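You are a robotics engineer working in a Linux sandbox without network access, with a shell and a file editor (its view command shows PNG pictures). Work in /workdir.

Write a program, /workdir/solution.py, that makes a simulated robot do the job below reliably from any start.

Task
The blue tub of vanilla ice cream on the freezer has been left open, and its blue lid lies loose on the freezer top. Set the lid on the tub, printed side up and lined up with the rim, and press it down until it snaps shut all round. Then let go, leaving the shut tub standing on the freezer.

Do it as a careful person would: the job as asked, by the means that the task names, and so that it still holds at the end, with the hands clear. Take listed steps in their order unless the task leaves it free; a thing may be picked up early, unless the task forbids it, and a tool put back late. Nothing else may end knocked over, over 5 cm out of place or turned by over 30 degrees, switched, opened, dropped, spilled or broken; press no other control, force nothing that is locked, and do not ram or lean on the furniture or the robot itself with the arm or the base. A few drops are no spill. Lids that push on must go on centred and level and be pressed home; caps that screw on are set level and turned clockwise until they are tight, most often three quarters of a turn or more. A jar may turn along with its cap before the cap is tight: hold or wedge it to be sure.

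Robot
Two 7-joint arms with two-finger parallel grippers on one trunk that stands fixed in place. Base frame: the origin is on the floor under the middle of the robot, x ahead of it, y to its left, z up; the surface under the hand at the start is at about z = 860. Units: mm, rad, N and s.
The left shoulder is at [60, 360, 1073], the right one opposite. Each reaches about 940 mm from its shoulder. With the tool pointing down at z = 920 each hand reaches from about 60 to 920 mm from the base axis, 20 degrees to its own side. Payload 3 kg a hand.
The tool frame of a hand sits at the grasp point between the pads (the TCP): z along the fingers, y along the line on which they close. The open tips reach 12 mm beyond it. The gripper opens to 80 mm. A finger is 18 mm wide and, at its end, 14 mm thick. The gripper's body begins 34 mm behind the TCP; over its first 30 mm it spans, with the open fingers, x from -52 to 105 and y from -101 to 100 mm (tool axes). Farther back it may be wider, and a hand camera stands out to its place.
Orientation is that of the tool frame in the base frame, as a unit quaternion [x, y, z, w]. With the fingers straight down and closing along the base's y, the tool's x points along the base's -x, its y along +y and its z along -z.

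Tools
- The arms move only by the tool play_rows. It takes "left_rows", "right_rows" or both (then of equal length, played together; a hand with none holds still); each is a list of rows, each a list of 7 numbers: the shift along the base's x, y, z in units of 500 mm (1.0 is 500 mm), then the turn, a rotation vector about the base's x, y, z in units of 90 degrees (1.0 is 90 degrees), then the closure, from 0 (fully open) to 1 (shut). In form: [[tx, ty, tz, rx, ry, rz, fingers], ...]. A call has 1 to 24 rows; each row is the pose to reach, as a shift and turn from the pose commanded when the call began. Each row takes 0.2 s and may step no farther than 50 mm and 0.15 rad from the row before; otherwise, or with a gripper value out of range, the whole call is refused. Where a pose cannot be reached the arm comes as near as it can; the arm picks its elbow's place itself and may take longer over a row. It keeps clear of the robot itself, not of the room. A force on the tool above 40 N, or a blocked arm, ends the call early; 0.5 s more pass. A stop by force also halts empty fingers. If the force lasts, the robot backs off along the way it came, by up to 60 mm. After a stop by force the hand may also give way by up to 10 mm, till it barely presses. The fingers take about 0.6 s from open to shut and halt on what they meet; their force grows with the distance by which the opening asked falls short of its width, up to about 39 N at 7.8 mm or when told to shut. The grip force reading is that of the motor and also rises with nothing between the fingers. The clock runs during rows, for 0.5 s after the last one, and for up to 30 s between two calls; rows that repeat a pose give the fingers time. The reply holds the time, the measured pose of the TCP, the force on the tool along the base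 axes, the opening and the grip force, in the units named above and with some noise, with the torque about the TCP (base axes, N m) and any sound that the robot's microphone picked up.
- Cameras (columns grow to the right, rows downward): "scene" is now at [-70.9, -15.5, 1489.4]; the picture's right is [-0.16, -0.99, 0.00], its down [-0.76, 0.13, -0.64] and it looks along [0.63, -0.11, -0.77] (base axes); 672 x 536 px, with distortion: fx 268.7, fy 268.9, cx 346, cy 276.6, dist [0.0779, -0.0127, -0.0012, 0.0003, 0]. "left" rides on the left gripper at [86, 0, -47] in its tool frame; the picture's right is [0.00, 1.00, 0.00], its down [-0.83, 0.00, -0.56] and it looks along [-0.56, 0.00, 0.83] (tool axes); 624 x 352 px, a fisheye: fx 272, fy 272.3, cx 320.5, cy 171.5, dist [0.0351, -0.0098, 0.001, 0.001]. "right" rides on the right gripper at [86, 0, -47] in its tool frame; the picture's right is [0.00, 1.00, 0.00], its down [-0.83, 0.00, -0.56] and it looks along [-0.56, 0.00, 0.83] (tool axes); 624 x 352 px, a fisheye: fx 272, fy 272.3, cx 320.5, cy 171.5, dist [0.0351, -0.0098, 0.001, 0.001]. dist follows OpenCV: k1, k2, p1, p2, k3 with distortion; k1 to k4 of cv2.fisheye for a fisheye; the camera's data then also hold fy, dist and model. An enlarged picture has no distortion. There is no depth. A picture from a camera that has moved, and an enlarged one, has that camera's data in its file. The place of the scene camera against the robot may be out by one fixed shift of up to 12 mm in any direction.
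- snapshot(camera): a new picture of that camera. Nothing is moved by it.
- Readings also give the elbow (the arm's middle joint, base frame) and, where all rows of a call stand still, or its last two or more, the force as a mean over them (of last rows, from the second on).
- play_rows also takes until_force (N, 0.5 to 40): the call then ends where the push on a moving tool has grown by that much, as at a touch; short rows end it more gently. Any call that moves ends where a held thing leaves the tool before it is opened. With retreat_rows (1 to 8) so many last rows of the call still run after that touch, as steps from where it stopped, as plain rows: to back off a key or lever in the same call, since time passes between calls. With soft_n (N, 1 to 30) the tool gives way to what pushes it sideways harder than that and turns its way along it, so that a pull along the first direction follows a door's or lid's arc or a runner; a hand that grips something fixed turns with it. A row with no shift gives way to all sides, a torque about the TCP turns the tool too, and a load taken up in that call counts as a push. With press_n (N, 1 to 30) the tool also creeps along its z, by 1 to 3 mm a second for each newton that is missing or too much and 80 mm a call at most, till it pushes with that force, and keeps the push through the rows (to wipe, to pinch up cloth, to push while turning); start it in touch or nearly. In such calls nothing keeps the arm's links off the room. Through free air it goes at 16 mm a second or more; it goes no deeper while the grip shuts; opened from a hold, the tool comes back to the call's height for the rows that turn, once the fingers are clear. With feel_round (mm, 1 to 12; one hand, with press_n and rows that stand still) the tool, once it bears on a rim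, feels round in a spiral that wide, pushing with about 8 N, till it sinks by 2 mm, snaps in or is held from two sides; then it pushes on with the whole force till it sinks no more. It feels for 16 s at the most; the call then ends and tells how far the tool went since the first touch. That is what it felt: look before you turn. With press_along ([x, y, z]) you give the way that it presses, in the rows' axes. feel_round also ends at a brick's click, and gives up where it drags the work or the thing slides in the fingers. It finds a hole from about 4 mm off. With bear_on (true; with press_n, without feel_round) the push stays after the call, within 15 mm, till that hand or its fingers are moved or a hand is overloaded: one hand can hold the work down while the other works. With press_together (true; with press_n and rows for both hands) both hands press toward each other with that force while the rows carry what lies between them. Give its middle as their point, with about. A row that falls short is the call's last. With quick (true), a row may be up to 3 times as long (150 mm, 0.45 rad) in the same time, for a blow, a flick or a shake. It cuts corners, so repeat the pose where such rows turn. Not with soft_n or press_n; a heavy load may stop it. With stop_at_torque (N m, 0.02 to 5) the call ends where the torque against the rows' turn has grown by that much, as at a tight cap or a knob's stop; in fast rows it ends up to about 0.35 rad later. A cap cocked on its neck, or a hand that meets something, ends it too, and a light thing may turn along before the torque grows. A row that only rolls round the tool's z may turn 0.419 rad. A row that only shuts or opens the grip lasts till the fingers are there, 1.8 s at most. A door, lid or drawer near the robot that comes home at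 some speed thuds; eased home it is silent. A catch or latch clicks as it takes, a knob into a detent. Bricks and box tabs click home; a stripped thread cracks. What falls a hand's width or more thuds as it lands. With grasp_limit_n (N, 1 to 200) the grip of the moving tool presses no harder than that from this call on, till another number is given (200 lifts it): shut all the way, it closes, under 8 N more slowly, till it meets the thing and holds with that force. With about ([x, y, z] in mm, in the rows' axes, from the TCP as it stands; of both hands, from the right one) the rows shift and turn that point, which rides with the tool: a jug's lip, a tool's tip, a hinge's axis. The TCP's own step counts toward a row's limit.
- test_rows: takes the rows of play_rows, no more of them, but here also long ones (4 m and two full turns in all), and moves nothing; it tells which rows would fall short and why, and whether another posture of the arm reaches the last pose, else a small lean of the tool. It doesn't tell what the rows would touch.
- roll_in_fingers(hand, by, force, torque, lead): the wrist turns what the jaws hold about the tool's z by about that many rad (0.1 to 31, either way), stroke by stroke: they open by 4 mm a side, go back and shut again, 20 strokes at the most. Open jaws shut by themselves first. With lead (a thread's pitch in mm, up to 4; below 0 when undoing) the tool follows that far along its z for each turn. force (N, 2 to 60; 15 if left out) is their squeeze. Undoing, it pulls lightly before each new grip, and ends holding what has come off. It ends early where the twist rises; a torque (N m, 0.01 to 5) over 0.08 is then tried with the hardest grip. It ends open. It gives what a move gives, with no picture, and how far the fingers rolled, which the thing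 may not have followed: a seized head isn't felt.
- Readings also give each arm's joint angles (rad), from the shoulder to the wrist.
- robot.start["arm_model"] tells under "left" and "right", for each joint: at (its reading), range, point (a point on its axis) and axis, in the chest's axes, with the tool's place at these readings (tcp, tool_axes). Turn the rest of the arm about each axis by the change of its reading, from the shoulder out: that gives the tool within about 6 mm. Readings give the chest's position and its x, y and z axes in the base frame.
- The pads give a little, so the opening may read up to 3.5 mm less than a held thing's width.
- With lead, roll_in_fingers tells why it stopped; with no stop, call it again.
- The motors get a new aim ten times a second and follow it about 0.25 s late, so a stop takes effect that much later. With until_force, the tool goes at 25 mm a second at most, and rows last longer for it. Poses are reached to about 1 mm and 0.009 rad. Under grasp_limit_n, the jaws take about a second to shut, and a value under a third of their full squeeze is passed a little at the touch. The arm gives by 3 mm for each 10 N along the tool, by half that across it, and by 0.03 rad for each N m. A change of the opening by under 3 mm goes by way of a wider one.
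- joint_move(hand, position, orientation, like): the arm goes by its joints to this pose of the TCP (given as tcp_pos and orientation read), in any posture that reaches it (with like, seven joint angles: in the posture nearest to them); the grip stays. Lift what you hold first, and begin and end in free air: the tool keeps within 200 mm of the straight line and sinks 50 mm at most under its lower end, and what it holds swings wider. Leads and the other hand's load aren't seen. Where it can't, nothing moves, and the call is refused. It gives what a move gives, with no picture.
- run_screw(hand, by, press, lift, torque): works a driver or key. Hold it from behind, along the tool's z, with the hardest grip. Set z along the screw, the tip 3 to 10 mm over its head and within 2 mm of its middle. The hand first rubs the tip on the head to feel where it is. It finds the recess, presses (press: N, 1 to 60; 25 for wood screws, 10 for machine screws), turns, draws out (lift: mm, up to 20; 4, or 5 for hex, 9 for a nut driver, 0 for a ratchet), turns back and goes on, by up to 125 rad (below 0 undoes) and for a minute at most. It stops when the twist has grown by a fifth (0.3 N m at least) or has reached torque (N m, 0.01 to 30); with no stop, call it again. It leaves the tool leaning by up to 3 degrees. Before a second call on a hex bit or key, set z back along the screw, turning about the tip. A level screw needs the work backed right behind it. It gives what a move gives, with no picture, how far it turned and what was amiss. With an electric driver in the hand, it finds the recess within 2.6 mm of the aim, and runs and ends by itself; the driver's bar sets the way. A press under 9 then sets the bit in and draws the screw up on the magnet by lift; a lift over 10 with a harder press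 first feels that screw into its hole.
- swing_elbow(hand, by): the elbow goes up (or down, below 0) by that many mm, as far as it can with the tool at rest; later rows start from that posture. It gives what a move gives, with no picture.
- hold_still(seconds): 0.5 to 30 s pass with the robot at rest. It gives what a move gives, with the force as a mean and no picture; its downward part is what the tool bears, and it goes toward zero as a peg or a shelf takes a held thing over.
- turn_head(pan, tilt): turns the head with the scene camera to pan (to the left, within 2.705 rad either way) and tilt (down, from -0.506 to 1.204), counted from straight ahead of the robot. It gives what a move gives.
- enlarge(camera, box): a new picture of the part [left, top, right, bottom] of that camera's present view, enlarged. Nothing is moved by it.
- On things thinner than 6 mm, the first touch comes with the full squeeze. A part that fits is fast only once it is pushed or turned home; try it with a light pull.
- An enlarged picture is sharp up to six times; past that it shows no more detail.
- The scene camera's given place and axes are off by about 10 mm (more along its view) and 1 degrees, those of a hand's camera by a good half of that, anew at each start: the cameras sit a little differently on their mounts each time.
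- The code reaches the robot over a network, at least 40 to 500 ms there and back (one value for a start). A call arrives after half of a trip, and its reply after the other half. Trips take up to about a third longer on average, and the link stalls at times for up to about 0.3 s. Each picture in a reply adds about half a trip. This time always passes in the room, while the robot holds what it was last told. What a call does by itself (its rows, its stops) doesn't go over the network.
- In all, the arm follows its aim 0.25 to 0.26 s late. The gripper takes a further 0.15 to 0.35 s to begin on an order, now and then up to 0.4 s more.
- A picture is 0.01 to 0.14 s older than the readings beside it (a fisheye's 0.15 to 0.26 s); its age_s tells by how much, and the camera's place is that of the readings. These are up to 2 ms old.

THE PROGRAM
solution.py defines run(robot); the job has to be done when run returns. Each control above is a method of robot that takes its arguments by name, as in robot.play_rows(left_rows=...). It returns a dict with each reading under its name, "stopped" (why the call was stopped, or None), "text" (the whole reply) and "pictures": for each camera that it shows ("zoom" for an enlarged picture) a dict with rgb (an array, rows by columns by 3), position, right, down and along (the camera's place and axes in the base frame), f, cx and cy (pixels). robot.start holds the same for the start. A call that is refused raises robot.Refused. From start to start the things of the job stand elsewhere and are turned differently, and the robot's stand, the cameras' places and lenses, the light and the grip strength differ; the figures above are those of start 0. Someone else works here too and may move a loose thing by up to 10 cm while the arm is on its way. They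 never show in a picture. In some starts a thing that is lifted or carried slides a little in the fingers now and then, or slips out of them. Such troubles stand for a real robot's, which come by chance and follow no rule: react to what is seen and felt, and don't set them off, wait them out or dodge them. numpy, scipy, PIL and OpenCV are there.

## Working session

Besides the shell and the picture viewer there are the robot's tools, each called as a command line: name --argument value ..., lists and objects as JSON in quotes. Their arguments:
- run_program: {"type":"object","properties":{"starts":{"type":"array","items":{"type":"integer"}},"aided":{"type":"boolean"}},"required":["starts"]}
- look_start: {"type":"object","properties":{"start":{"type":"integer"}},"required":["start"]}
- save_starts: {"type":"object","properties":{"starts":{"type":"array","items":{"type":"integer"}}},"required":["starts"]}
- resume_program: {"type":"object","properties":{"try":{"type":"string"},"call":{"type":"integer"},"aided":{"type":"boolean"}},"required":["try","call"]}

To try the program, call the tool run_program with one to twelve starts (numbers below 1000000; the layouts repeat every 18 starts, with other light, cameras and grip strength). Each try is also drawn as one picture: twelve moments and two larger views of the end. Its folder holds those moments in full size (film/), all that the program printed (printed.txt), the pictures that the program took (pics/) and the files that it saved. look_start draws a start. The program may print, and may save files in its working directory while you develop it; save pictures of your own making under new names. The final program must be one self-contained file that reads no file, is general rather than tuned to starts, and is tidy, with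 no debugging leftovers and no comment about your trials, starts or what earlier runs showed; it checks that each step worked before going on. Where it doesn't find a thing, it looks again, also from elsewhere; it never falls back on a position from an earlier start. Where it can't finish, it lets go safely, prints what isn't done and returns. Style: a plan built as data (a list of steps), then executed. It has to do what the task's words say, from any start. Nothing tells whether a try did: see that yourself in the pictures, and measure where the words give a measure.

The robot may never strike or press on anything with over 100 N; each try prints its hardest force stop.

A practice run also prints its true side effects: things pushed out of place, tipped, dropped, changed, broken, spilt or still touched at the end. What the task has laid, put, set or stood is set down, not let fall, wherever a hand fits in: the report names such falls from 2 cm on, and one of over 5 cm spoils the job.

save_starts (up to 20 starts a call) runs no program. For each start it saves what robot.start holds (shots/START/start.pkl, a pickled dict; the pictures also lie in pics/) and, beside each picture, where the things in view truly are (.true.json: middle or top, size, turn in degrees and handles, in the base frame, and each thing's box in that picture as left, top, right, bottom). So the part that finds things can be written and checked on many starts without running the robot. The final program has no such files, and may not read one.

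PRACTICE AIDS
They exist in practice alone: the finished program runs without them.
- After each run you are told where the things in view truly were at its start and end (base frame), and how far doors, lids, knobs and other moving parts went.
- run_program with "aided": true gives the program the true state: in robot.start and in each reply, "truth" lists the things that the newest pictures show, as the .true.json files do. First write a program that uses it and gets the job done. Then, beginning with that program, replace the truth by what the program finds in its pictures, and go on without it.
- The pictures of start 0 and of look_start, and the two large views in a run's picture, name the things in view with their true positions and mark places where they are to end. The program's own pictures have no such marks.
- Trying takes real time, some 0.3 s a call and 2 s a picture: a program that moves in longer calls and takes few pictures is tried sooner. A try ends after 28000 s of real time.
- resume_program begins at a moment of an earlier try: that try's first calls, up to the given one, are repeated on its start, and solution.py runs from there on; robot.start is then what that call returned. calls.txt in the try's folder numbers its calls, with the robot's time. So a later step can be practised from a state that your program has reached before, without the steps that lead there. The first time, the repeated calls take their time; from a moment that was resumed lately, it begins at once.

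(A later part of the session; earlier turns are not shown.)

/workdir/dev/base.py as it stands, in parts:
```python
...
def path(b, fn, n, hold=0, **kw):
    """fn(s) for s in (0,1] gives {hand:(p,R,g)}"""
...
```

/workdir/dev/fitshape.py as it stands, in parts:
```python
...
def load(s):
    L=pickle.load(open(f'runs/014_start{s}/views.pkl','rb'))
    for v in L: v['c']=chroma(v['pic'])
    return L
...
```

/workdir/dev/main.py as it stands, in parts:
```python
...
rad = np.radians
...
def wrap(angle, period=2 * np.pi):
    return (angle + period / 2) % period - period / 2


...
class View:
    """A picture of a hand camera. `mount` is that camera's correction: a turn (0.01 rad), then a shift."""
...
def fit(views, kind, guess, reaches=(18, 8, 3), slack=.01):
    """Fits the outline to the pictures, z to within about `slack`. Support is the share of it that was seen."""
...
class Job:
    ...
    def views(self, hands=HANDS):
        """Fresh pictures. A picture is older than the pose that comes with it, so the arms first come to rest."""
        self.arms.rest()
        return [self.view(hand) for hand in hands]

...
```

```bash
cd /workdir && cat dev/debug.py; cat dev/sum.py; cat dev/ed.py; ls runs | tail -20
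```

```text
# ======== development logging ========
import pickle, time
_T = {}
VERBOSE = False
def _fmt(p): return np.round(np.asarray(p) * [1, 1, 1, 57.296] - [0, 0, 860, 0], 1).tolist()
def _true(kind):
    t = _T.get('lid' if kind == 'lid' else 'ice cream tub')
    return None if t is None else np.array([*t['centre'][:2], t['foot_top_z'][0], rad(t['yaw'])])
def _err(kind, p):
    t = _true(kind)
    return '' if t is None else f" err {np.round(np.r_[(p - t)[:3], np.degrees(wrap(p[3] - t[3], np.pi))], 1).tolist()}"
class _Robot:
    def __init__(s, r): s.r, s.start, s.Refused, s.t, s.n = r, r.start, r.Refused, 0, 0
    def __getattr__(s, name):
        def call(**kw):
            rep = getattr(s.r, name)(**kw); s.n += 1
            for t in rep.get('truth') or []: _T[t['name']] = t
            s.t = rep.get('time', s.t)
            odd = [l for l in rep['text'].split('\n') if any(w in l for w in ('heard', 'leant', 'short', 'left the'))]
            if odd: print('      !', s.n, s.t, odd)
            return rep
        return call
def _wrapm(cls, name, after):
    old = getattr(cls, name)
    def new(self, *a, **k):
        r = old(self, *a, **k); after(self, r, *a, **k); return r
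    setattr(cls, name, new)
_wrapm(Job, 'note', lambda j, r, kind, p: print('   note', kind, _fmt(p), _err(kind, p)))
_wrapm(Job, 'fit_cameras', lambda j, r, *a: print('   mounts', {h: np.round(m, 1).tolist() for h, m in j.mounts.items()}, len(j.sightings)))
_wrapm(Job, 'touch', lambda j, r, *a: print('   touch', r and round(r - 860, 2)))
_wrapm(Planner, 'next_push', lambda p, r, *a: print('   push', r and (r.hand, round(np.degrees(r.path[0, 3])), len(r.path), _fmt(r.lid))))
_wrapm(Hold, 'close', lambda h, r: print('   close', r, 'grip', round(np.degrees(h.grip.normal)), 'gap', round(h.gap, 1), 'F', round(h.squeeze(), 1), 'slack', round(np.hypot(*h.span()[:2]) / 2 - np.linalg.norm(h.grip.middle), 2), 'offset', np.round(h.offset * [1, 1, 1, 57.3], 2).tolist(), 'dz', round(h.span()[2], 1)))
_wrapm(Hold, 'shift', lambda h, r, t, *a, **k: print('      shift', _fmt(t), 'off', np.round((h.lid() - t) * [1, 1, 1, 57.3], 2).tolist(), 'F', round(h.squeeze(), 1), 'dz', round(h.span()[2] - h.rise_at_rest, 1), 'Fz', [float(round(h.arms.force(x)[2], 1)) for x in HANDS], r or '') if VERBOSE else 0)
_ledge = find_ledge
def find_ledge(views, middle):
    r = _ledge(views, middle); print('   ledge', r and (_fmt(r[0]), float(round(r[1], 1)))); return r
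_like = likeness
def likeness(*a):
    r = _like(*a); print('   like', round(r, 2)); return r
def _state(job):
    l, t = _T.get('lid'), _T.get('ice cream tub')
    return '' if not (l and t) else f"lid-tub {local(_true('tub'), _true('lid')[:3])[:2].round(1)} yaw {wrap(l['yaw']-t['yaw'],180):.0f} z {l['foot_top_z']} tilt {l['tilt']} tub {t['centre'][:2]} {t['yaw']}"
_wrapm(Arms, 'play', lambda a, r, path, *x, **k: (k.get('press_n') or len(path) > 3 and len(path[0]) == 1 and a.closure[list(path[0])[0]] == 1 and a.force(list(path[0])[0])[2] > 6) and print('      on lid', *[f'{a.measured(h)[2] - 860:.1f} {a.force(h)[2]:.0f}N' for h in path[0]], k or ''))
_view = Job.view
_V = []
def _v(j, hand):
    v = _view(j, hand)
    _V.append(dict(picture=v.picture, mount=v.mount.copy(), hand=hand, lid=_true('lid'), tub=_true('tub'), held=j.hold and j.hold.lid(), things=dict(j.things), surface=j.surface, call=j.robot.n))
    if j.hold and hand == 'right': print('   held', _fmt(j.hold.lid()), _err('lid', j.hold.lid()))
    return v
Job.view = _v
def _logged(step):
    def action(job):
        print(f'== {step.name} t={job.robot.t} call={job.robot.n} cpu={time.process_time():.0f}', _state(job) if job.lifted else ''); step.action(job)
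    return step._replace(action=action)
PLAN = [_logged(s) for s in PLAN]
_run = run
def run(robot):
    try: _run(_Robot(robot))
    finally: pickle.dump(_V, open('views.pkl', 'wb'))
import sys,glob,re
for run in sorted(sum((glob.glob(f'runs/{a}*') for a in sys.argv[1:]),[])):
    L=open(run+'/printed.txt').read().split('\n'); g=lambda w:[l.strip() for l in L if w in l]
    i=[k for k,l in enumerate(L) if 'mounts' in l]
    cal=' '.join(re.search(r'err (.*)',L[k]).group(1) for k in (i[-1]-2,i[-1]-1)) if i else ''
    print(run[5:],'cal',cal,'pushes',len([l for l in g('   push') if 'None' not in l]),'|',*[re.sub(r'close |offset ','',l) for l in g('   close')])
    for l in g('== set the')+g('== work'): print('     ',re.sub(r' t=.*cpu=\d+','',l))
    print('      like',[l[5:] for l in g('   like')],'touch',[l[6:] for l in g('   touch')],'press',[l.split()[3] for l in g('on lid') if 'press_n' not in l],'snap' if g('snap') else 'NO SNAP',L[-2] if len(L)>1 else '')
    for l in g('Could not')+[l for l in g('      !') if 'snap' not in l]+g('Error'): print('      >>>',l[:200])
class Ed:
    def __init__(s,path='/workdir/dev/main.py'): s.path=path; s.s=open(path).read()
    def between(s,a,b,new):
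        i=s.s.index(a); j=s.s.index(b,i); s.s=s.s[:i]+new+s.s[j:]
    def rep(s,a,b,n=1):
        assert s.s.count(a)==n or (n==0 and s.s.count(a)),(a,s.s.count(a))
        s.s=s.s.replace(a,b)
    def save(s): open(s.path,'w').write(s.s)
015_start3
016_start3
017_start3
018_start0
018_start1
018_start5
019_start3
020_start3
020_start4
020_start8
021_start0
021_start2
021_start7
021_start8
022_start19
022_start24
022_start27
022_start30
022_start32
022_start35
```

```bash
cd /workdir && python3 dev/sum.py 022; cat runs/022_start19/printed.txt | cut -c1-220; ls runs/022_start19
```

```text
022_start19 cal [0.1, 0.6, -0.7, -0.1] [0.3, 0.3, -0.7, -0.2] pushes 5 | True grip 45 gap -5.1 F 12.8 slack 0.65 [0.0, 0.0, -4.64, 0.0] dz -0.4
      == set the lid on the rim lid-tub [-1.2 -0.8] yaw -3 z [1023.0, 1036.0] tilt 1 tub [674.0, 21.0] 12.0
      == set the lid on the rim lid-tub [0.4 2. ] yaw -2 z [1025.0, 1037.0] tilt 1 tub [674.0, 21.0] 12.0
      == set the lid on the rim lid-tub [0.2 1. ] yaw -1 z [1024.0, 1035.0] tilt 1 tub [674.0, 21.0] 12.0
      == set the lid on the rim lid-tub [-0.8  1.2] yaw -1 z [1022.0, 1038.0] tilt 2 tub [674.0, 21.0] 12.0
      == set the lid on the rim lid-tub [0. 0.] yaw -1 z [1021.0, 1038.0] tilt 2 tub [674.0, 21.0] 12.0
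      == work the lid into its seat lid-tub [-1.   0.2] yaw 0 z [945.0, 954.0] tilt 0 tub [673.0, 20.0] 12.0
      like ['0.86', '0.94', '0.73', '0.87', '0.93', '0.73', '0.82', '0.94', '0.65', '0.89', '0.94', '0.68', '0.85', '0.94', '0.77', '0.92'] touch ['94.33'] press ['16N', '15N', '14N', '18N', '14N', '13N', '13N'] snap The tub is shut.
      >>> Could not take the lid: stopped in row 1 (left hand): the force on the tool passed its limit at 40 N (the readings are from after the stop); the commanded pose is now the measured one
      >>> Could not set the lid on the rim: the tub is no longer under the lid
      >>> Could not set the lid on the rim: the tub is no longer under the lid
      >>> Could not set the lid on the rim: the tub is no longer under the lid
      >>> Could not set the lid on the rim: the tub is no longer under the lid
022_start24 cal [0.0, -0.9, -0.5, -0.1] [0.3, -1.2, -0.5, -0.4] pushes 2 | True grip 0 gap -5.1 F 11.2 slack 0.21 [0.0, 0.62, -4.97, 0.38] dz -0.0
      == set the lid on the rim lid-tub [0. 0.] yaw -1 z [1026.0, 1036.0] tilt 0 tub [667.0, 57.0] 118.0
      == work the lid into its seat lid-tub [0. 0.] yaw -1 z [945.0, 954.0] tilt 0 tub [666.0, 58.0] 118.0
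      like ['0.98', '0.99', '0.94', '0.99'] touch ['94.27'] press ['15N', '19N', '18N', '14N', '15N', '16N', '18N'] snap The tub is shut.
022_start27 cal [-0.7, -0.0, -0.1, -0.1] [-0.3, -0.3, -0.1, 0.6] pushes 4 | True grip -45 gap -4.0 F 11.0 slack 1.2 [0.0, 0.0, -4.74, 0.0] dz 0.3
      == set the lid on the rim lid-tub [0.3 2.2] yaw 3 z [1024.0, 1035.0] tilt 1 tub [742.0, 73.0] -55.0
      == work the lid into its seat lid-tub [0. 0.] yaw -1 z [945.0, 954.0] tilt 0 tub [741.0, 74.0] -55.0
      like ['0.97', '0.95', '0.88', '0.91'] touch ['94.06'] press ['13N', '14N', '13N', '12N', '11N', '12N', '12N'] snap The tub is shut.
      >>> ! 137 259.3 ['left hand out of reach, approached as far as the arm can: row 2 (row 2: the arm is stretched; short by 8.0 mm and 0.0 rad)']
022_start30 cal [0.1, -0.9, -0.1, -0.1] [0.3, -1.0, -0.1, 0.2] pushes 2 | True grip 45 gap -3.2 F 10.7 slack 0.91 [0.0, 0.0, -4.38, 0.0] dz -0.6
      == set the lid on the rim lid-tub [0. 0.] yaw -1 z [1024.0, 1035.0] tilt 0 tub [743.0, 51.0] 50.0
      == set the lid on the rim lid-tub [-2.2 -0.6] yaw -2 z [1026.0, 1037.0] tilt 0 tub [706.0, 137.0] 48.0
      == work the lid into its seat lid-tub [-0.7 -0.7] yaw 1 z [945.0, 954.0] tilt 0 tub [705.0, 136.0] 48.0
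      like ['0.16', '0.96', '0.9', '0.86', '0.86'] touch ['94.13'] press ['13N', '13N', '11N', '13N', '14N', '12N', '11N'] snap The tub is shut.
      >>> Could not take the lid: a hand met something beside the lid
      >>> Could not set the lid on the rim: the tub is no longer under the lid
022_start32 cal [0.9, -0.2, -1.0, -0.1] [1.2, -0.7, -1.0, 0.3] pushes 2 | True grip 0 gap -4.7 F 12.3 slack 0.15 [0.0, 1.0, -5.06, 0.19] dz -0.8
      == set the lid on the rim lid-tub [-0.6 -1.9] yaw 0 z [1026.0, 1036.0] tilt 0 tub [709.0, 144.0] 107.0
      == work the lid into its seat lid-tub [0.3 1. ] yaw 0 z [945.0, 954.0] tilt 0 tub [710.0, 144.0] 107.0
      like ['0.96', '0.99', '0.97', '0.98'] touch ['94.03'] press ['14N', '17N', '16N', '15N', '14N', '13N', '16N'] snap The tub is shut.
022_start35 cal [-0.5, 0.2, -0.3, -0.2] [-0.4, 0.1, -0.3, -0.5] pushes 2 | True grip 90 gap -3.8 F 12.1 slack 1.12 [1.01, -0.0, -5.55, 0.81] dz -2.6
      == set the lid on the rim lid-tub [ 0.4 -2.2] yaw -1 z [1026.0, 1037.0] tilt 0 tub [695.0, 101.0] 142.0
      == work the lid into its seat lid-tub [0. 0.] yaw -1 z [945.0, 954.0] tilt 0 tub [694.0, 100.0] 141.0
      like ['0.93', '0.99', '0.92', '0.99'] touch ['94.2'] press ['15N', '18N', '15N', '14N', '13N', '14N', '17N'] snap The tub is shut.
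== find the things t=0 call=0 cpu=1 
   note tub [673.6, 9.6, -4.0, 11.3] 
   note lid [699.5, -157.4, -6.1, 90.0] 
   note tub [679.0, 21.1, -11.5, 11.2] 
== calibrate the cameras t=0 call=0 cpu=1 
   note lid [700.1, -149.4, -0.7, 89.9]  err [0.1, 0.6, -0.7, -0.1]
   note tub [674.3, 21.3, -0.7, 11.8]  err [0.3, 0.3, -0.7, -0.2]
   mounts {'left': [-0.4, 0.0, 1.2, 11.1, 1.4, -1.0], 'right': [1.1, -0.3, -0.1, 6.6, -1.2, 0.2]} 18
== survey the freezer top t=50.2 call=32 cpu=5 
   ledge ([499.2, -64.1, -0.7, 0.0], 266.0)
== make room t=50.2 call=32 cpu=5 
   note lid [700.0, -149.3, -0.7, 89.6]  err [-0.0, 0.7, -0.7, -0.4]
   note tub [674.6, 21.1, -0.7, 11.6]  err [0.6, 0.1, -0.7, -0.4]
   push ('right', 180, 9, [580.8, -163.1, -0.7, 89.6])
   note lid [580.8, -163.1, -0.7, 89.6]  err [0.8, -0.1, -0.7, -3.4]
   note lid [579.9, -161.8, -0.7, 92.3]  err [-0.1, 1.2, -0.7, -0.7]
   note tub [674.3, 20.7, -0.7, 10.8]  err [0.3, -0.3, -0.7, -1.2]
   push ('right', 2, 8, [684.5, -170.4, -0.7, 92.3])
   note lid [684.5, -170.4, -0.7, 92.3]  err [-1.5, 0.6, -0.7, 2.3]
   note lid [686.0, -170.5, -0.7, 89.2]  err [0.0, 0.5, -0.7, -0.8]
   note tub [674.7, 21.3, -0.7, 11.6]  err [0.7, 0.3, -0.7, -0.4]
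   push ('right', 179, 8, [581.7, -181.9, -0.7, 89.2])
   note lid [581.7, -181.9, -0.7, 89.2]  err [-1.3, 1.1, -0.7, -2.8]
   note lid [582.8, -182.1, -0.7, 92.1]  err [-0.2, 0.9, -0.7, 0.1]
   note tub [674.9, 20.6, -0.7, 10.8]  err [0.9, -0.4, -0.7, -1.2]
   push None
== take the lid t=148.2 call=69 cpu=11 
Could not take the lid: stopped in row 1 (left hand): the force on the tool passed its limit at 40 N (the readings are from after the stop); the commanded pose is now the measured one
== make room t=171.6 call=81 cpu=11 
   note lid [582.5, -182.0, -0.7, 92.1]  err [-0.5, 1.0, -0.7, 0.1]
   note tub [674.2, 20.6, -0.7, 10.8]  err [0.2, -0.4, -0.7, -1.2]
   push ('right', 182, 7, [670.3, -198.2, -0.7, 66.9])
   note lid [670.3, -198.2, -0.7, 66.9]  err [4.3, 10.8, -0.7, -2.1]
   note lid [665.9, -208.6, -0.7, 68.6]  err [-0.1, 0.4, -0.7, -0.4]
   note tub [674.5, 20.9, -0.7, 11.4]  err [0.5, -0.1, -0.7, -0.6]
   push ('right', 24, 5, [619.0, -246.1, -0.7, 68.6])
   note lid [619.0, -246.1, -0.7, 68.6]  err [-1.0, 1.9, -0.7, -1.4]
   note lid [619.7, -247.8, -0.7, 69.6]  err [-0.3, 0.2, -0.7, -0.4]
   note tub [674.7, 20.5, -0.7, 10.7]  err [0.7, -0.5, -0.7, -1.3]
   push None
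== take the lid t=237.0 call=109 cpu=12 
   close True grip 45 gap -5.1 F 12.8 slack 0.65 offset [0.0, 0.0, -4.64, 0.0] dz -0.4
== bring the lid over the tub t=270.9 call=126 cpu=12 lid-tub [-110.1 -253.6] yaw 56 z [993.0, 1006.0] tilt 1 tub [674.0, 21.0] 12.0
   held [672.4, 20.3, 163.6, 10.3]  err [-0.6, 0.3, 0.6, 1.3]
   note tub [673.8, 21.8, -0.7, 11.9]  err [-0.2, 0.8, -0.7, -0.1]
== set the lid on the rim t=283.2 call=134 cpu=13 lid-tub [-1.2 -0.8] yaw -3 z [1023.0, 1036.0] tilt 1 tub [674.0, 21.0] 12.0
   held [674.2, 21.7, 92.1, 11.8]  err [0.2, -0.3, 1.1, 1.8]
   like 0.86
   like 0.94
   held [674.0, 21.6, 87.9, 11.4]  err [0.0, 0.6, -1.1, 1.4]
   like 0.73
Could not set the lid on the rim: the tub is no longer under the lid
== bring the lid over the tub t=297.9 call=147 cpu=13 lid-tub [0. 0.] yaw -2 z [949.0, 959.0] tilt 0 tub [674.0, 21.0] 12.0
   held [673.6, 23.0, 165.7, 12.0]  err [-0.4, -0.0, 0.7, 2.0]
   note tub [673.8, 21.6, -0.7, 12.0]  err [-0.2, 0.6, -0.7, 0.0]
== set the lid on the rim t=303.3 call=152 cpu=13 lid-tub [0.4 2. ] yaw -2 z [1025.0, 1037.0] tilt 1 tub [674.0, 21.0] 12.0
   held [674.2, 22.1, 92.3, 12.0]  err [0.2, 0.1, 0.3, 2.0]
   like 0.87
   like 0.93
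   held [673.8, 21.2, 87.8, 11.5]  err [-0.2, 0.2, -0.2, 1.5]
   like 0.73
Could not set the lid on the rim: the tub is no longer under the lid
== bring the lid over the tub t=317.9 call=165 cpu=13 lid-tub [0. 0.] yaw -2 z [948.0, 959.0] tilt 0 tub [674.0, 21.0] 12.0
   held [673.5, 22.2, 164.0, 12.4]  err [-0.5, 0.2, -0.0, 1.4]
   note tub [673.8, 21.6, -0.7, 11.9]  err [-0.2, 0.6, -0.7, -0.1]
== set the lid on the rim t=323.3 call=170 cpu=13 lid-tub [0.2 1. ] yaw -1 z [1024.0, 1035.0] tilt 1 tub [674.0, 21.0] 12.0
   held [674.0, 21.8, 91.7, 11.7]  err [-0.0, -0.2, -0.3, 1.7]
   like 0.82
   like 0.94
   held [674.6, 21.9, 85.9, 11.9]  err [-0.4, -0.1, 0.9, 1.9]
   like 0.65
Could not set the lid on the rim: the tub is no longer under the lid
== bring the lid over the tub t=337.9 call=183 cpu=13 lid-tub [1.2 0.8] yaw -2 z [945.0, 959.0] tilt 2 tub [674.0, 21.0] 12.0
   held [673.0, 22.0, 163.9, 12.2]  err [-0.0, -0.0, 1.9, 1.2]
   note tub [673.9, 21.7, -0.7, 11.9]  err [-0.1, 0.7, -0.7, -0.1]
== set the lid on the rim t=343.2 call=188 cpu=13 lid-tub [-0.8  1.2] yaw -1 z [1022.0, 1038.0] tilt 2 tub [674.0, 21.0] 12.0
   held [673.8, 21.8, 92.9, 12.0]  err [-0.2, -0.2, 1.9, 1.0]
   like 0.89
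   like 0.94
   held [674.2, 22.1, 86.1, 12.1]  err [0.2, 0.1, 1.1, 1.1]
   like 0.68
Could not set the lid on the rim: the tub is no longer under the lid
== bring the lid over the tub t=355.5 call=199 cpu=13 lid-tub [0.2 1. ] yaw -1 z [945.0, 959.0] tilt 2 tub [674.0, 21.0] 12.0
   held [674.1, 21.1, 164.1, 12.3]  err [0.1, 0.1, 3.1, 1.3]
   note tub [673.9, 21.7, -0.7, 12.0]  err [-0.1, 0.7, -0.7, 0.0]
== set the lid on the rim t=360.9 call=204 cpu=13 lid-tub [0. 0.] yaw -1 z [1021.0, 1038.0] tilt 2 tub [674.0, 21.0] 12.0
   held [674.1, 21.9, 92.3, 11.9]  err [0.1, -0.1, 2.3, 1.9]
   like 0.85
   like 0.94
   held [674.0, 21.1, 87.6, 11.2]  err [0.0, 0.1, -0.4, 1.2]
   like 0.77
   like 0.92
   note lid [674.0, 21.1, 87.6, 11.2]  err [0.0, 0.1, -0.4, 1.2]
== work the lid into its seat t=380.1 call=219 cpu=14 lid-tub [-1.   0.2] yaw 0 z [945.0, 954.0] tilt 0 tub [673.0, 20.0] 12.0
   note lid [672.1, 20.1, 86.3, 11.5]  err [0.1, 0.1, 1.3, -0.5]
      ! 226 395.8 ['heard: snap']
   touch 94.33
== press the lid shut t=395.8 call=226 cpu=14 lid-tub [-1.   0.2] yaw 0 z [945.0, 954.0] tilt 0 tub [673.0, 20.0] 12.0
      on lid 93.9 16N 
      on lid 93.8 15N 
      on lid 93.8 14N 
      on lid 93.8 18N 
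      on lid 93.7 14N 
      on lid 93.7 13N 
      on lid 93.9 13N 
== see that the tub stands shut t=436.3 call=247 cpu=14 lid-tub [-1.   0.2] yaw 0 z [945.0, 954.0] tilt 0 tub [674.0, 20.0] 12.0
   note lid [672.6, 20.2, 86.3, 11.4]  err [-0.4, 0.2, 1.3, -0.6]
== take the hands away t=441.2 call=251 cpu=15 lid-tub [-1.   0.2] yaw 0 z [945.0, 954.0] tilt 0 tub [674.0, 20.0] 12.0
The tub is shut.
calls.txt
film
film.png
pics
printed.txt
solution.py
views.pkl
```

```bash
cd /workdir && cat runs/022_start30/printed.txt | cut -c1-220 | sed -n 1,80p; grep -n -i "stop" runs/022_start19/calls.txt | head -20; head -5 runs/022_start19/calls.txt
```

```text
== find the things t=0 call=0 cpu=1 
   note lid [754.5, -218.4, -11.8, 88.6] 
   note tub [743.3, 42.6, -1.5, 49.6] 
   note lid [747.4, -200.1, -6.6, 90.0] 
== calibrate the cameras t=0 call=0 cpu=1 
   note lid [750.1, -200.9, -0.1, 89.9]  err [0.1, -0.9, -0.1, -0.1]
   note tub [743.3, 50.0, -0.1, 50.2]  err [0.3, -1.0, -0.1, 0.2]
   mounts {'left': [-0.8, -0.5, 1.5, 4.2, 0.5, -3.9], 'right': [0.1, -0.3, -0.5, -2.0, 6.7, -1.0]} 16
== survey the freezer top t=48.0 call=32 cpu=5 
   ledge ([550.7, -75.4, -0.1, 0.0], 264.0)
== make room t=48.0 call=32 cpu=5 
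   note lid [749.8, -201.0, -0.1, 89.7]  err [-0.2, -1.0, -0.1, -0.3]
   note tub [743.3, 49.9, -0.1, 50.0]  err [0.3, -1.1, -0.1, 0.0]
   push ('right', 135, 3, [729.5, -179.0, -0.1, 85.5])
   note lid [729.5, -179.0, -0.1, 85.5]  err [-1.5, 0.0, -0.1, -1.5]
   note lid [730.3, -180.0, -0.1, 86.4]  err [-0.7, -1.0, -0.1, -0.6]
   note tub [743.1, 49.8, -0.1, 50.0]  err [0.1, -1.2, -0.1, -0.0]
   push ('right', 176, 7, [640.4, -185.3, -0.1, 86.4])
   note lid [640.4, -185.3, -0.1, 86.4]  err [-0.6, -1.3, -0.1, -2.6]
   note lid [641.0, -184.6, -0.1, 88.9]  err [-0.0, -0.6, -0.1, -0.1]
   note tub [743.6, 50.3, -0.1, 50.0]  err [0.6, -0.7, -0.1, 0.0]
   push None
== take the lid t=114.8 call=59 cpu=6 
Could not take the lid: a hand met something beside the lid
== make room t=138.0 call=70 cpu=7 
   note lid [640.7, -184.7, -0.1, 88.9]  err [-0.3, -0.7, -0.1, -0.1]
   note tub [743.1, 50.1, -0.1, 49.9]  err [0.1, -0.9, -0.1, -0.1]
   push None
== take the lid t=149.1 call=75 cpu=7 
   close True grip 45 gap -3.2 F 10.7 slack 0.91 offset [0.0, 0.0, -4.38, 0.0] dz -0.6
== bring the lid over the tub t=178.1 call=91 cpu=7 lid-tub [-246.4  -73.6] yaw 38 z [996.0, 1005.0] tilt 0 tub [743.0, 51.0] 50.0
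   held [743.7, 51.0, 164.1, 50.1]  err [0.7, 0.0, 0.1, 1.1]
   note tub [743.1, 49.9, -0.1, 50.1]  err [0.1, -1.1, -0.1, 0.1]
== set the lid on the rim t=188.2 call=98 cpu=7 lid-tub [0. 0.] yaw -1 z [1024.0, 1035.0] tilt 0 tub [743.0, 51.0] 50.0
   held [742.8, 50.4, 92.3, 50.0]  err [-0.2, -0.6, 0.3, 1.0]
   like 0.16
Could not set the lid on the rim: the tub is no longer under the lid
== bring the lid over the tub t=198.5 call=107 cpu=7 lid-tub [-39.2 -85. ] yaw 1 z [952.0, 963.0] tilt 0 tub [706.0, 137.0] 48.0
   held [744.4, 49.8, 164.8, 49.8]  err [0.4, -0.2, -0.2, 0.8]
   note tub [706.4, 136.4, -0.1, 47.1]  err [0.4, -0.6, -0.1, -0.9]
   held [704.9, 135.3, 166.4, 46.8]  err [-0.1, 0.3, 0.4, 0.8]
   note tub [706.4, 136.5, -0.1, 48.0]  err [0.4, -0.5, -0.1, 0.0]
== set the lid on the rim t=207.7 call=116 cpu=7 lid-tub [-2.2 -0.6] yaw -2 z [1026.0, 1037.0] tilt 0 tub [706.0, 137.0] 48.0
   held [706.7, 136.5, 92.8, 48.0]  err [0.7, -0.5, 0.8, 1.0]
   like 0.96
   like 0.9
   held [706.1, 136.4, 86.8, 47.4]  err [0.1, -0.6, 1.8, 0.4]
   like 0.86
   like 0.86
   note lid [706.1, 136.4, 86.8, 47.4]  err [0.1, -0.6, 1.8, 0.4]
== work the lid into its seat t=225.0 call=130 cpu=8 lid-tub [-0.7 -0.7] yaw 1 z [945.0, 954.0] tilt 0 tub [705.0, 136.0] 48.0
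   note lid [704.2, 134.8, 86.9, 48.9]  err [-0.8, -0.2, 1.9, -0.1]
      ! 137 240.5 ['heard: snap']
   touch 94.13
== press the lid shut t=240.5 call=137 cpu=8 lid-tub [-0.7 -0.7] yaw 1 z [945.0, 954.0] tilt 0 tub [705.0, 136.0] 48.0
      on lid 93.9 13N 
      on lid 93.9 13N 
      on lid 94.0 11N 
      on lid 93.7 13N 
      on lid 94.0 14N 
      on lid 93.9 12N 
      on lid 93.9 11N 
== see that the tub stands shut t=280.5 call=158 cpu=8 lid-tub [-0.7 -0.7] yaw 2 z [945.0, 954.0] tilt 0 tub [705.0, 136.0] 47.0
   note lid [704.4, 134.8, 86.9, 48.3]  err [-0.6, -0.2, 1.9, -0.7]
== take the hands away t=285.6 call=162 cpu=8 lid-tub [-0.7 -0.7] yaw 2 z [945.0, 954.0] tilt 0 tub [705.0, 136.0] 47.0
The tub is shut.
1 2.1 s play_rows
2 5.1 s play_rows
3 6.6 s hold_still
4 6.8 s snapshot
5 8.9 s play_rows
```

```bash
cd /workdir && sed -n 68,84p runs/022_start19/calls.txt; echo; sed -n 58,92p runs/022_start30/calls.txt; ls runs/022_start19/pics | sed -n 1,200p | tr '\n' ' '; ls runs/022_start19/film
```

```text
68 148.2 s hold_still
69 148.5 s snapshot
70 150.9 s play_rows
71 156.0 s play_rows
72 157.1 s play_rows
73 159.3 s play_rows
74 160.7 s hold_still
75 160.9 s snapshot
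76 161.2 s snapshot
77 162.3 s play_rows
78 168.1 s play_rows
79 169.0 s play_rows
80 170.5 s play_rows
81 171.6 s play_rows
82 173.3 s play_rows
83 176.3 s play_rows
84 181.4 s play_rows

58 114.8 s hold_still
59 115.0 s snapshot
60 117.0 s play_rows
61 122.3 s play_rows
62 123.4 s play_rows
63 126.0 s play_rows
64 127.4 s hold_still
65 127.6 s snapshot
66 128.0 s snapshot
67 129.7 s play_rows
68 135.3 s play_rows
69 136.2 s play_rows
70 138.0 s play_rows
71 139.7 s play_rows
72 142.6 s play_rows
73 147.7 s play_rows
74 149.1 s hold_still
75 149.3 s snapshot
76 151.3 s play_rows
77 156.6 s play_rows
78 157.7 s play_rows
79 159.7 s play_rows
80 161.1 s hold_still
81 161.3 s snapshot
82 161.6 s snapshot
83 162.6 s play_rows
84 168.3 s play_rows
85 169.2 s play_rows
86 170.7 s play_rows
87 171.6 s play_rows
88 173.2 s play_rows
89 174.5 s play_rows
90 175.8 s play_rows
91 178.1 s play_rows
92 179.4 s play_rows
000_left.json 000_left.png 000_right.json 000_right.png 000_scene.json 000_scene.png 005_left.json 005_left.png 009_left.json 009_left.png 012_left.json 012_left.png 016_left.json 016_left.png 020_left.json 020_left.png 025_right.json 025_right.png 029_right.json 029_right.png 032_right.json 032_right.png 036_right.json 036_right.png 040_right.json 040_right.png 044_right.json 044_right.png 060_right.json 060_right.png 073_right.json 073_right.png 089_right.json 089_right.png 096_left.json 096_left.png 097_right.json 097_right.png 110_right.json 110_right.png 125_right.json 125_right.png 136_right.json 136_right.png 142_left.json 142_left.png 143_right.json 143_right.png 163_left.json 163_left.png 164_right.json 164_right.png 173_left.json 173_left.png 174_right.json 174_right.png 177_left.json 177_left.png 178_right.json 178_right.png 183_left.json 183_left.png 184_right.json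 184_right.png 192_left.json 192_left.png 193_right.json 193_right.png 196_left.json 196_left.png 197_right.json 197_right.png 202_left.json 202_left.png 203_right.json 203_right.png 211_left.json 211_left.png 212_right.json 212_right.png 216_left.json 216_left.png 217_right.json 217_right.png 221_left.json 221_left.png 222_right.json 222_right.png 228_left.json 228_left.png 229_right.json 229_right.png 232_left.json 232_left.png 234_right.json 234_right.png 238_left.json 238_left.png 239_right.json 239_right.png 247_left.json 247_left.png 248_right.json 248_right.png 252_left.json 252_left.png 253_right.json 253_right.png 259_left.json 259_left.png 290_left.json 290_left.png 00_0s.png
01_24s.png
02_44s.png
03_72s.png
04_101s.png
05_129s.png
06_168s.png
07_205s.png
08_258s.png
09_320s.png
10_376s.png
11_444s.png
```

View /workdir/runs/022_start19/film.png

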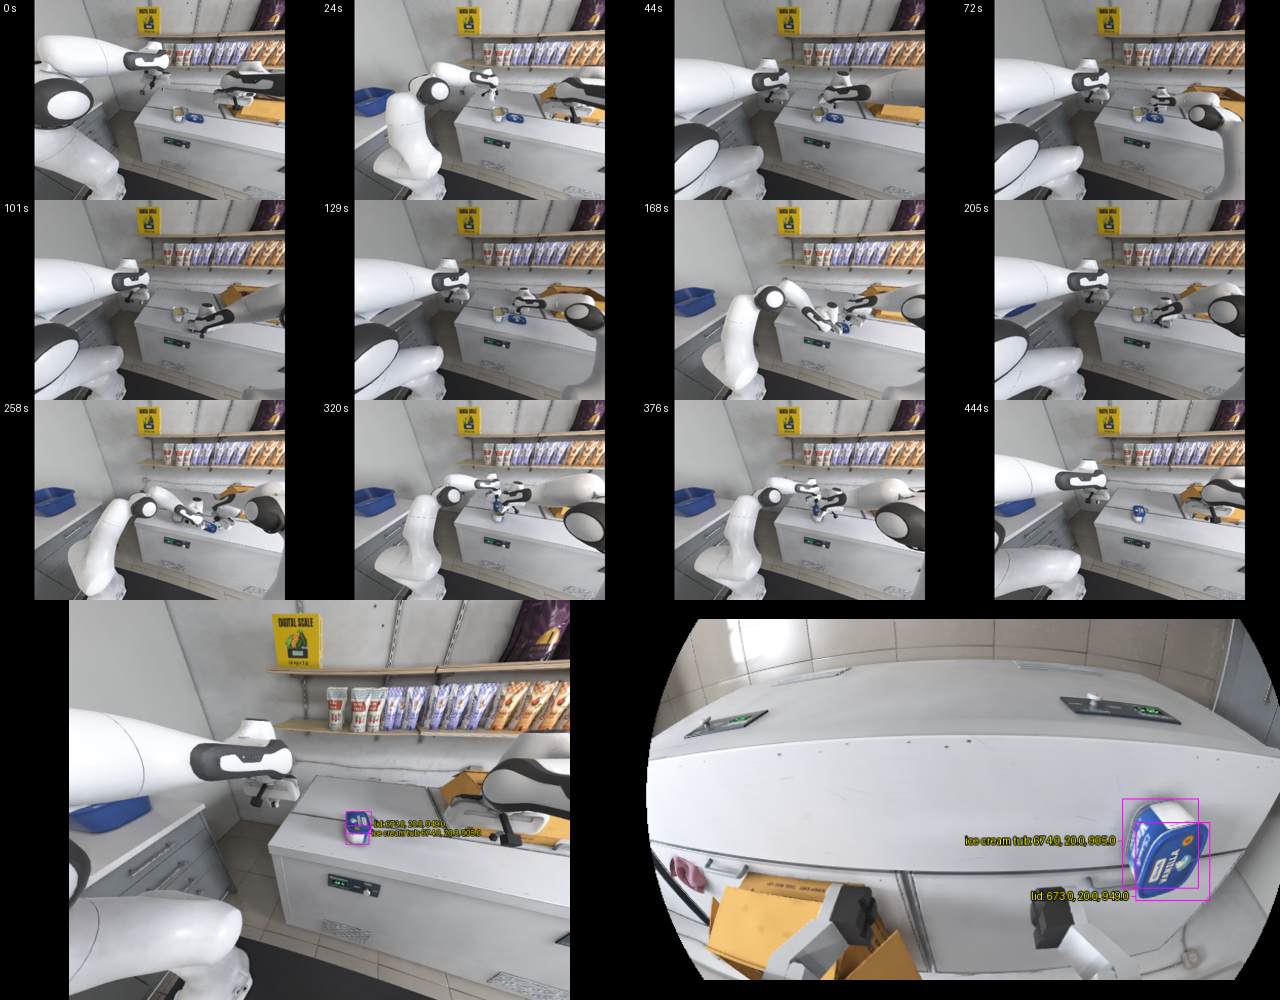

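```bash
cd /workdir && cat > solution.py <<'EOF'
import numpy as np
def run(robot):
    print(robot.start['text'])
    r = robot.hold_still(seconds=0.5)
    print(r['text'])
EOF
```

```text
(no output)
```

View /workdir/runs/022_start19/film/06_168s.png

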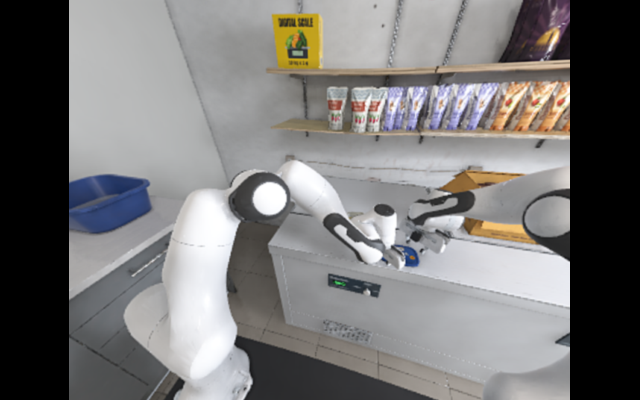

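resume_program --try "022_start19" --call 80 --aided true

```text
start 19: the program ran to its end; ended at 172 s after 1 calls; force stops 0; side effects: none; picture: runs/023_start19/film.png
truly, at the start (base frame, mm): ice cream tub middle [674.0, 21.0, 905.0], turned 12.0 degrees; lid middle [700.0, -150.0, 865.0], turned -90.0 degrees
truly, at the end (base frame, mm): ice cream tub middle [674.0, 21.0, 905.0], turned 12.0 degrees; lid middle [583.0, -183.0, 865.0], turned -88.0 degrees; left chest thermostat dial middle [486.0, -70.0, 668.0], turned to 90.0 degrees (shut 0.0, open 180.0); left carton flap middle [974.0, -498.0, 1020.0], turned to 234.1 degrees (shut 0.0, open 190.0)
truly, parts that move: left chest thermostat dial turns from 0 (shut) to 180 (open) degrees: 90 at the start, 90 to 90 on the way, 90 at the end; left freezer lid turns from 0 (shut) to 56 (open) degrees: -0 at the start, -0 to -0 on the way, -0 at the end; left carton flap turns from 0 (shut) to 190 (open) degrees: 234.1 at the start, 234.1 to 234.1 on the way, 234.1 at the end
time: 170.5
left_tcp_pos: [530.1, -107.4, 874.8]
left_orientation: [0.364, 0.925, -0.037, 0.097]
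left_contact_force: [-0.1, 0.0, -0.2]
left_torque: [0.0, 0.0, -0.02]
left_width: 60.0
left_finger_force: 0.0
left_joint angles: [0.241, 0.613, 0.564, 1.911, -0.592, 0.557, 0.421]
left_elbow: [282.2, 260.8, 1291.4]
right_tcp_pos: [635.2, -258.8, 875.0]
right_orientation: [0.926, -0.362, -0.099, -0.038]
right_contact_force: [0.4, 0.5, -0.3]
right_torque: [0.02, 0.02, 0.01]
right_width: 60.0
right_finger_force: 0.0
right_joint angles: [-0.229, 0.471, 0.384, 1.979, -0.012, 0.86, -2.258]
right_elbow: [275.0, -378.5, 1316.0]
left joints allow a turn about the tool's z of: [4.363, -2.618]
right joints allow a turn about the tool's z of: [4.887, -1.92]
chest position: [-0.2, -0.0, 1072.9]
chest axes: [[1.0, 0.0, 0.0001], [0.0, 1.0, 0.0], [-0.0001, 0.0, 1.0]]
head pan, tilt: [0.237, 0.595]
time: 171.7
left_tcp_pos: [530.1, -107.4, 874.8]
left_orientation: [0.364, 0.925, -0.037, 0.097]
left_contact_force: [0.3, -0.4, 0.6]
left_mean force: [0.36, -0.02, -0.04]
left_torque: [-0.02, 0.04, 0.02]
left_width: 60.0
left_finger_force: 0.1
left_joint angles: [0.241, 0.613, 0.564, 1.911, -0.592, 0.557, 0.421]
left_elbow: [282.2, 260.8, 1291.4]
right_tcp_pos: [635.3, -258.9, 875.1]
right_orientation: [0.926, -0.362, -0.099, -0.038]
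right_contact_force: [-0.3, -0.7, 0.0]
right_mean force: [0.07, -0.2, 0.15]
right_torque: [0.01, -0.01, -0.01]
right_width: 60.0
right_finger_force: 0.1
right_joint angles: [-0.229, 0.471, 0.384, 1.981, -0.012, 0.859, -2.258]
right_elbow: [275.0, -378.5, 1316.0]
chest position: [-0.1, -0.0, 1072.9]
chest axes: [[1.0, 0.0, 0.0], [0.0, 1.0, 0.0], [0.0, 0.0, 1.0]]
head pan, tilt: [0.237, 0.595]
```

```bash
cd /workdir && for d in runs/01[5-9]* runs/02[0-2]*; do echo "$(basename $d) $(grep -h '   close' $d/printed.txt | head -1 | sed 's/   close //') || $(grep -h '   held' $d/printed.txt | head -3 | sed 's/.*err//' | tr '\n' ' ')"; done; cat dev/exp_err.py; cat dev/t_held.py | head -50
```

```text
015_start3  || 
016_start3  || 
017_start3 True grip 0 gap -3.1 F 6.6 slack 0.29 offset [0.22, 0.49, -5.13, 0.03] dz 0.7 ||  [0.0, 0.6, -0.0, -0.9]  [0.0, 0.5, 0.5, -1.1] 
018_start0  || 
018_start1 True grip 90 gap -1.8 F 7.7 slack 1.05 offset [0.7, 0.63, -5.66, 0.48] dz -1.4 ||  [1.6, 0.5, 0.1, 0.5]  [1.4, 0.8, 0.1, 0.8]  [1.0, 0.3, -0.3, 1.1] 
018_start5 True grip 90 gap -1.9 F 7.1 slack 1.15 offset [-0.07, 1.27, -4.27, -0.08] dz 0.5 ||  [-1.5, 0.9, 1.6, 0.4]  [-1.2, 1.3, 0.5, 0.6]  [-0.9, 1.0, 0.3, 1.0] 
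019_start3  || 
020_start3 True grip 0 gap -2.8 F 6.8 slack 0.37 offset [-0.13, 0.03, -5.05, 0.2] dz -0.0 ||  [-0.8, -0.1, 0.8, 0.1]  [-0.1, -0.4, -0.6, 0.1]  [0.1, -0.1, -1.8, 0.1] 
020_start4 True grip 0 gap -2.0 F 6.7 slack 0.27 offset [0.86, 0.04, -5.01, 0.29] dz -1.0 ||  [0.8, 0.6, 0.1, -0.0]  [-0.1, 0.2, -0.5, 0.2]  [0.1, 0.6, 0.1, -0.2] 
020_start8 True grip 90 gap -1.8 F 6.6 slack 1.27 offset [-0.03, -0.55, -4.25, -0.24] dz -0.6 ||  [-0.1, -0.6, 1.1, 0.5]  [-1.2, -0.4, 4.2, -0.5]  [-0.8, -0.3, 4.5, 0.1] 
021_start0 True grip 0 gap -2.8 F 8.7 slack 0.37 offset [0.0, -0.03, -5.0, 0.25] dz -0.5 ||  [-0.4, 0.3, -0.6, -0.5]  [0.6, 0.0, 0.1, -0.2]  [0.5, 0.4, 0.4, -0.7] 
021_start2 True grip 0 gap -3.0 F 6.8 slack 0.18 offset [0.0, 0.54, -5.36, 0.05] dz -0.6 ||  [-0.0, 0.4, 2.9, 0.9]  [-0.3, 0.6, 0.1, 0.6]  [-0.7, -0.2, 1.6, 0.9] 
021_start7 True grip 45 gap -2.3 F 7.0 slack 1.43 offset [-0.53, 0.94, -4.89, 1.08] dz -0.1 ||  [-1.0, -0.1, 0.6, 2.0]  [-0.8, 0.6, 0.8, 2.0]  [-0.7, 0.2, 0.8, 1.2] 
021_start8 True grip 90 gap -2.2 F 6.6 slack 1.2 offset [0.38, -0.0, -5.01, -0.23] dz -0.2 ||  [-1.5, 0.3, 2.5, 0.8]  [-1.6, 0.1, 1.5, 0.4]  [-1.0, 0.0, 3.0, 0.4] 
022_start19 True grip 45 gap -5.1 F 12.8 slack 0.65 offset [0.0, 0.0, -4.64, 0.0] dz -0.4 ||  [-0.6, 0.3, 0.6, 1.3]  [0.2, -0.3, 1.1, 1.8]  [0.0, 0.6, -1.1, 1.4] 
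022_start24 True grip 0 gap -5.1 F 11.2 slack 0.21 offset [0.0, 0.62, -4.97, 0.38] dz -0.0 ||  [-0.6, 0.1, -0.8, 0.4]  [-0.0, 0.3, -0.3, 0.4]  [-0.8, -0.0, -1.6, 0.5] 
022_start27 True grip -45 gap -4.0 F 11.0 slack 1.2 offset [0.0, 0.0, -4.74, 0.0] dz 0.3 ||  [-0.8, -0.8, 0.3, -1.0]  [-0.5, -0.1, 0.3, -1.3]  [-0.5, 0.1, 2.0, -1.3] 
022_start30 True grip 45 gap -3.2 F 10.7 slack 0.91 offset [0.0, 0.0, -4.38, 0.0] dz -0.6 ||  [0.7, 0.0, 0.1, 1.1]  [-0.2, -0.6, 0.3, 1.0]  [0.4, -0.2, -0.2, 0.8] 
022_start32 True grip 0 gap -4.7 F 12.3 slack 0.15 offset [0.0, 1.0, -5.06, 0.19] dz -0.8 ||  [-0.9, -0.6, -1.2, 0.1]  [-0.8, -0.2, -0.8, -0.8]  [-0.4, -0.3, 0.5, -0.8] 
022_start35 True grip 90 gap -3.8 F 12.1 slack 1.12 offset [1.01, -0.0, -5.55, 0.81] dz -2.6 ||  [-0.1, -0.7, -0.9, 2.0]  [0.7, 0.1, -1.1, 1.8]  [0.1, 0.1, -1.3, 1.7] 

_ERRS = [(2.5,0,0),(0,2.5,0),(-2,-2,0),(0,0,2.5),(3,0,1.5),(0,-3,-1.5),(-4,0,0),(0,4,0),(2,2,2)]
_bring = Job.bring_lid
def _bring_err(job):
    print('== bring (with error)'); _bring(job)
    if not hasattr(job, 'err'):
        job.err = _ERRS[int(abs(job.robot.start['left_tcp_pos'][0] * 10 + job.planner.home[0] + job.things['tub'][1])) % len(_ERRS)]
        tub = job.things['tub']; job.things['tub'] = np.r_[place(tub, np.array([*job.err[:2], 0.])), tub[3] + rad(job.err[2])]; print('ERR', job.err)
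PLAN[5] = PLAN[5]._replace(action=_bring_err)
import sys, pickle; sys.path.insert(0,'dev')
from main import *
ims=[]
F=lambda d: np.round(np.r_[d[:3],np.degrees(wrap(d[3],np.pi))],1).tolist()
for run in sys.argv[1:]:
    V=[v for v in pickle.load(open(run+'/views.pkl','rb')) if v['held'] is not None]
    for a,b in zip(V[::2],V[1::2]):
        views=[View(v['picture'],v['mount']) for v in (a,b)]
        s=fit(views,'lid',b['held'],(18,8,4,3),.01); s2=fit(views,'lid',b['held'],(18,8,4,3),5.)
        print(run,'z',round(b['held'][2]-860),'held-true',F(b['held']-b['lid']),'| fit-true',F(s.pose-b['lid']),round(s.support,2),'| free z',F(s2.pose-b['lid']),round(s2.support,2))
        row=[]
        for v in views:
            im=v.picture['rgb'].copy()
            for r in RINGS['lid']:
                for p in v.project(place(b['held'],outline(r))): cv2.circle(im,tuple(int(q) for q in p),0,(255,0,0))
            e=find_edges(v,'lid',s.pose,3)
            for p in e.pixels: cv2.circle(im,tuple(int(q) for q in p),1,(0,255,0))
            row.append(im)
    ims.append(np.hstack(row))
cv2.imwrite('/tmp/m.png',np.vstack(ims[:4])[...,::-1])
```

```bash
cd /workdir && cat > dev/t_yaw.py <<'EOF'
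import sys, pickle, glob, re; sys.path.insert(0,'dev')
from main import *
for run in sorted(sum((glob.glob(f'runs/{a}*') for a in sys.argv[1:]),[])):
    try: V=[v for v in pickle.load(open(run+'/views.pkl','rb')) if v['held'] is not None]
    except Exception: continue
    m=re.search(r'grip (-?\d+)',open(run+'/printed.txt').read())
    if not m or not V: continue
    n=rad(int(m.group(1))); out=[]
    for a,b in list(zip(V[::2],V[1::2]))[:3]:
        if b['lid'] is None: continue
        y=[np.degrees(wrap(np.arctan2(-v['picture']['right'][0],v['picture']['right'][1])-n-b['lid'][3],np.pi)) for v in (a,b)]
        s=fit([View(v['picture'],v['mount']) for v in (a,b)],'lid',b['held'],(8,4,3),.01)
        out.append(f"held {np.degrees(wrap((b['held']-b['lid'])[3],np.pi)):.1f} hands {y[0]:.1f} {y[1]:.1f} vis {np.degrees(wrap((s.pose-b['lid'])[3],np.pi)):.1f}({s.support:.2f})")
    print(run[5:],m.group(1),' | '.join(out))
EOF
python3 dev/t_yaw.py 017 018 020 021 022
```

```text
017_start3 0 held -0.9 hands -1.1 -1.0 vis -1.7(0.64) | held -1.1 hands -1.4 -1.2 vis 0.6(0.31)
018_start1 90 held 0.5 hands -0.3 -0.4 vis -0.3(0.56) | held 0.8 hands 0.1 0.1 vis -0.1(0.42) | held 1.1 hands 0.3 0.3 vis 0.6(0.53)
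018_start5 90 held 0.4 hands -0.2 -0.4 vis -0.4(0.44) | held 0.6 hands -0.2 -0.4 vis -0.4(0.47) | held 1.0 hands 0.0 -0.2 vis -0.2(0.54)
020_start3 0 held 0.1 hands 0.0 -0.5 vis -2.0(0.28) | held 0.1 hands -0.1 -0.5 vis -1.9(0.62) | held 0.1 hands -0.1 -0.4 vis -9.6(0.29)
020_start4 0 held -0.0 hands -0.3 -0.5 vis -12.3(0.17) | held 0.2 hands -0.1 -0.1 vis -10.4(0.23) | held -0.2 hands -0.4 -0.5 vis -9.5(0.28)
020_start8 90 held 0.5 hands 0.3 0.1 vis -1.2(0.60) | held -0.5 hands -0.3 -0.6 vis -2.7(0.23) | held 0.1 hands 0.3 0.1 vis 6.7(0.28)
021_start0 0 held -0.5 hands -1.1 -1.1 vis 2.9(0.42) | held -0.2 hands -0.9 -0.9 vis 8.8(0.26) | held -0.7 hands -1.4 -1.1 vis 10.7(0.17)
021_start2 0 held 0.9 hands 1.1 1.0 vis 1.8(0.29) | held 0.6 hands 0.8 0.6 vis -6.2(0.36) | held 0.9 hands 1.1 0.9 vis -9.3(0.21)
021_start7 45 held 2.0 hands 2.6 2.5 vis 0.3(0.64) | held 2.0 hands 2.6 2.6 vis 0.9(0.53) | held 1.2 hands 1.9 1.6 vis -0.7(0.46)
021_start8 90 held 0.8 hands 0.5 0.4 vis 0.9(0.47) | held 0.4 hands -0.0 -0.2 vis -0.2(0.56) | held 0.4 hands -0.0 -0.2 vis -0.4(0.23)
022_start19 45 held 1.3 hands 3.0 2.6 vis -2.2(0.49) | held 1.8 hands 3.0 2.3 vis -0.5(0.36) | held 1.4 hands 3.0 2.3 vis -1.8(0.63)
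022_start24 0 held 0.4 hands -0.1 0.0 vis -1.4(0.45) | held 0.4 hands 0.0 -0.1 vis 2.5(0.38) | held 0.5 hands 0.0 -0.1 vis 2.1(0.44)
022_start27 -45 held -1.0 hands -1.7 -3.0 vis 0.8(0.54) | held -1.3 hands -2.5 -3.4 vis -0.4(0.57) | held -1.3 hands -2.6 -3.4 vis 1.0(0.39)
022_start30 45 held 1.1 hands 2.1 2.3 vis -2.1(0.48) | held 1.0 hands 2.1 1.9 vis -2.1(0.31) | held 0.8 hands 2.3 2.0 vis -2.6(0.67)
022_start32 0 held 0.1 hands -0.3 -0.2 vis -0.9(0.59) | held -0.8 hands -1.3 -1.2 vis -2.3(0.50) | held -0.8 hands -1.1 -1.4 vis 2.3(0.41)
022_start35 90 held 2.0 hands 0.7 0.5 vis 4.6(0.20) | held 1.8 hands 0.6 0.4 vis 0.6(0.43) | held 1.7 hands 0.5 0.3 vis 1.1(0.36)
```

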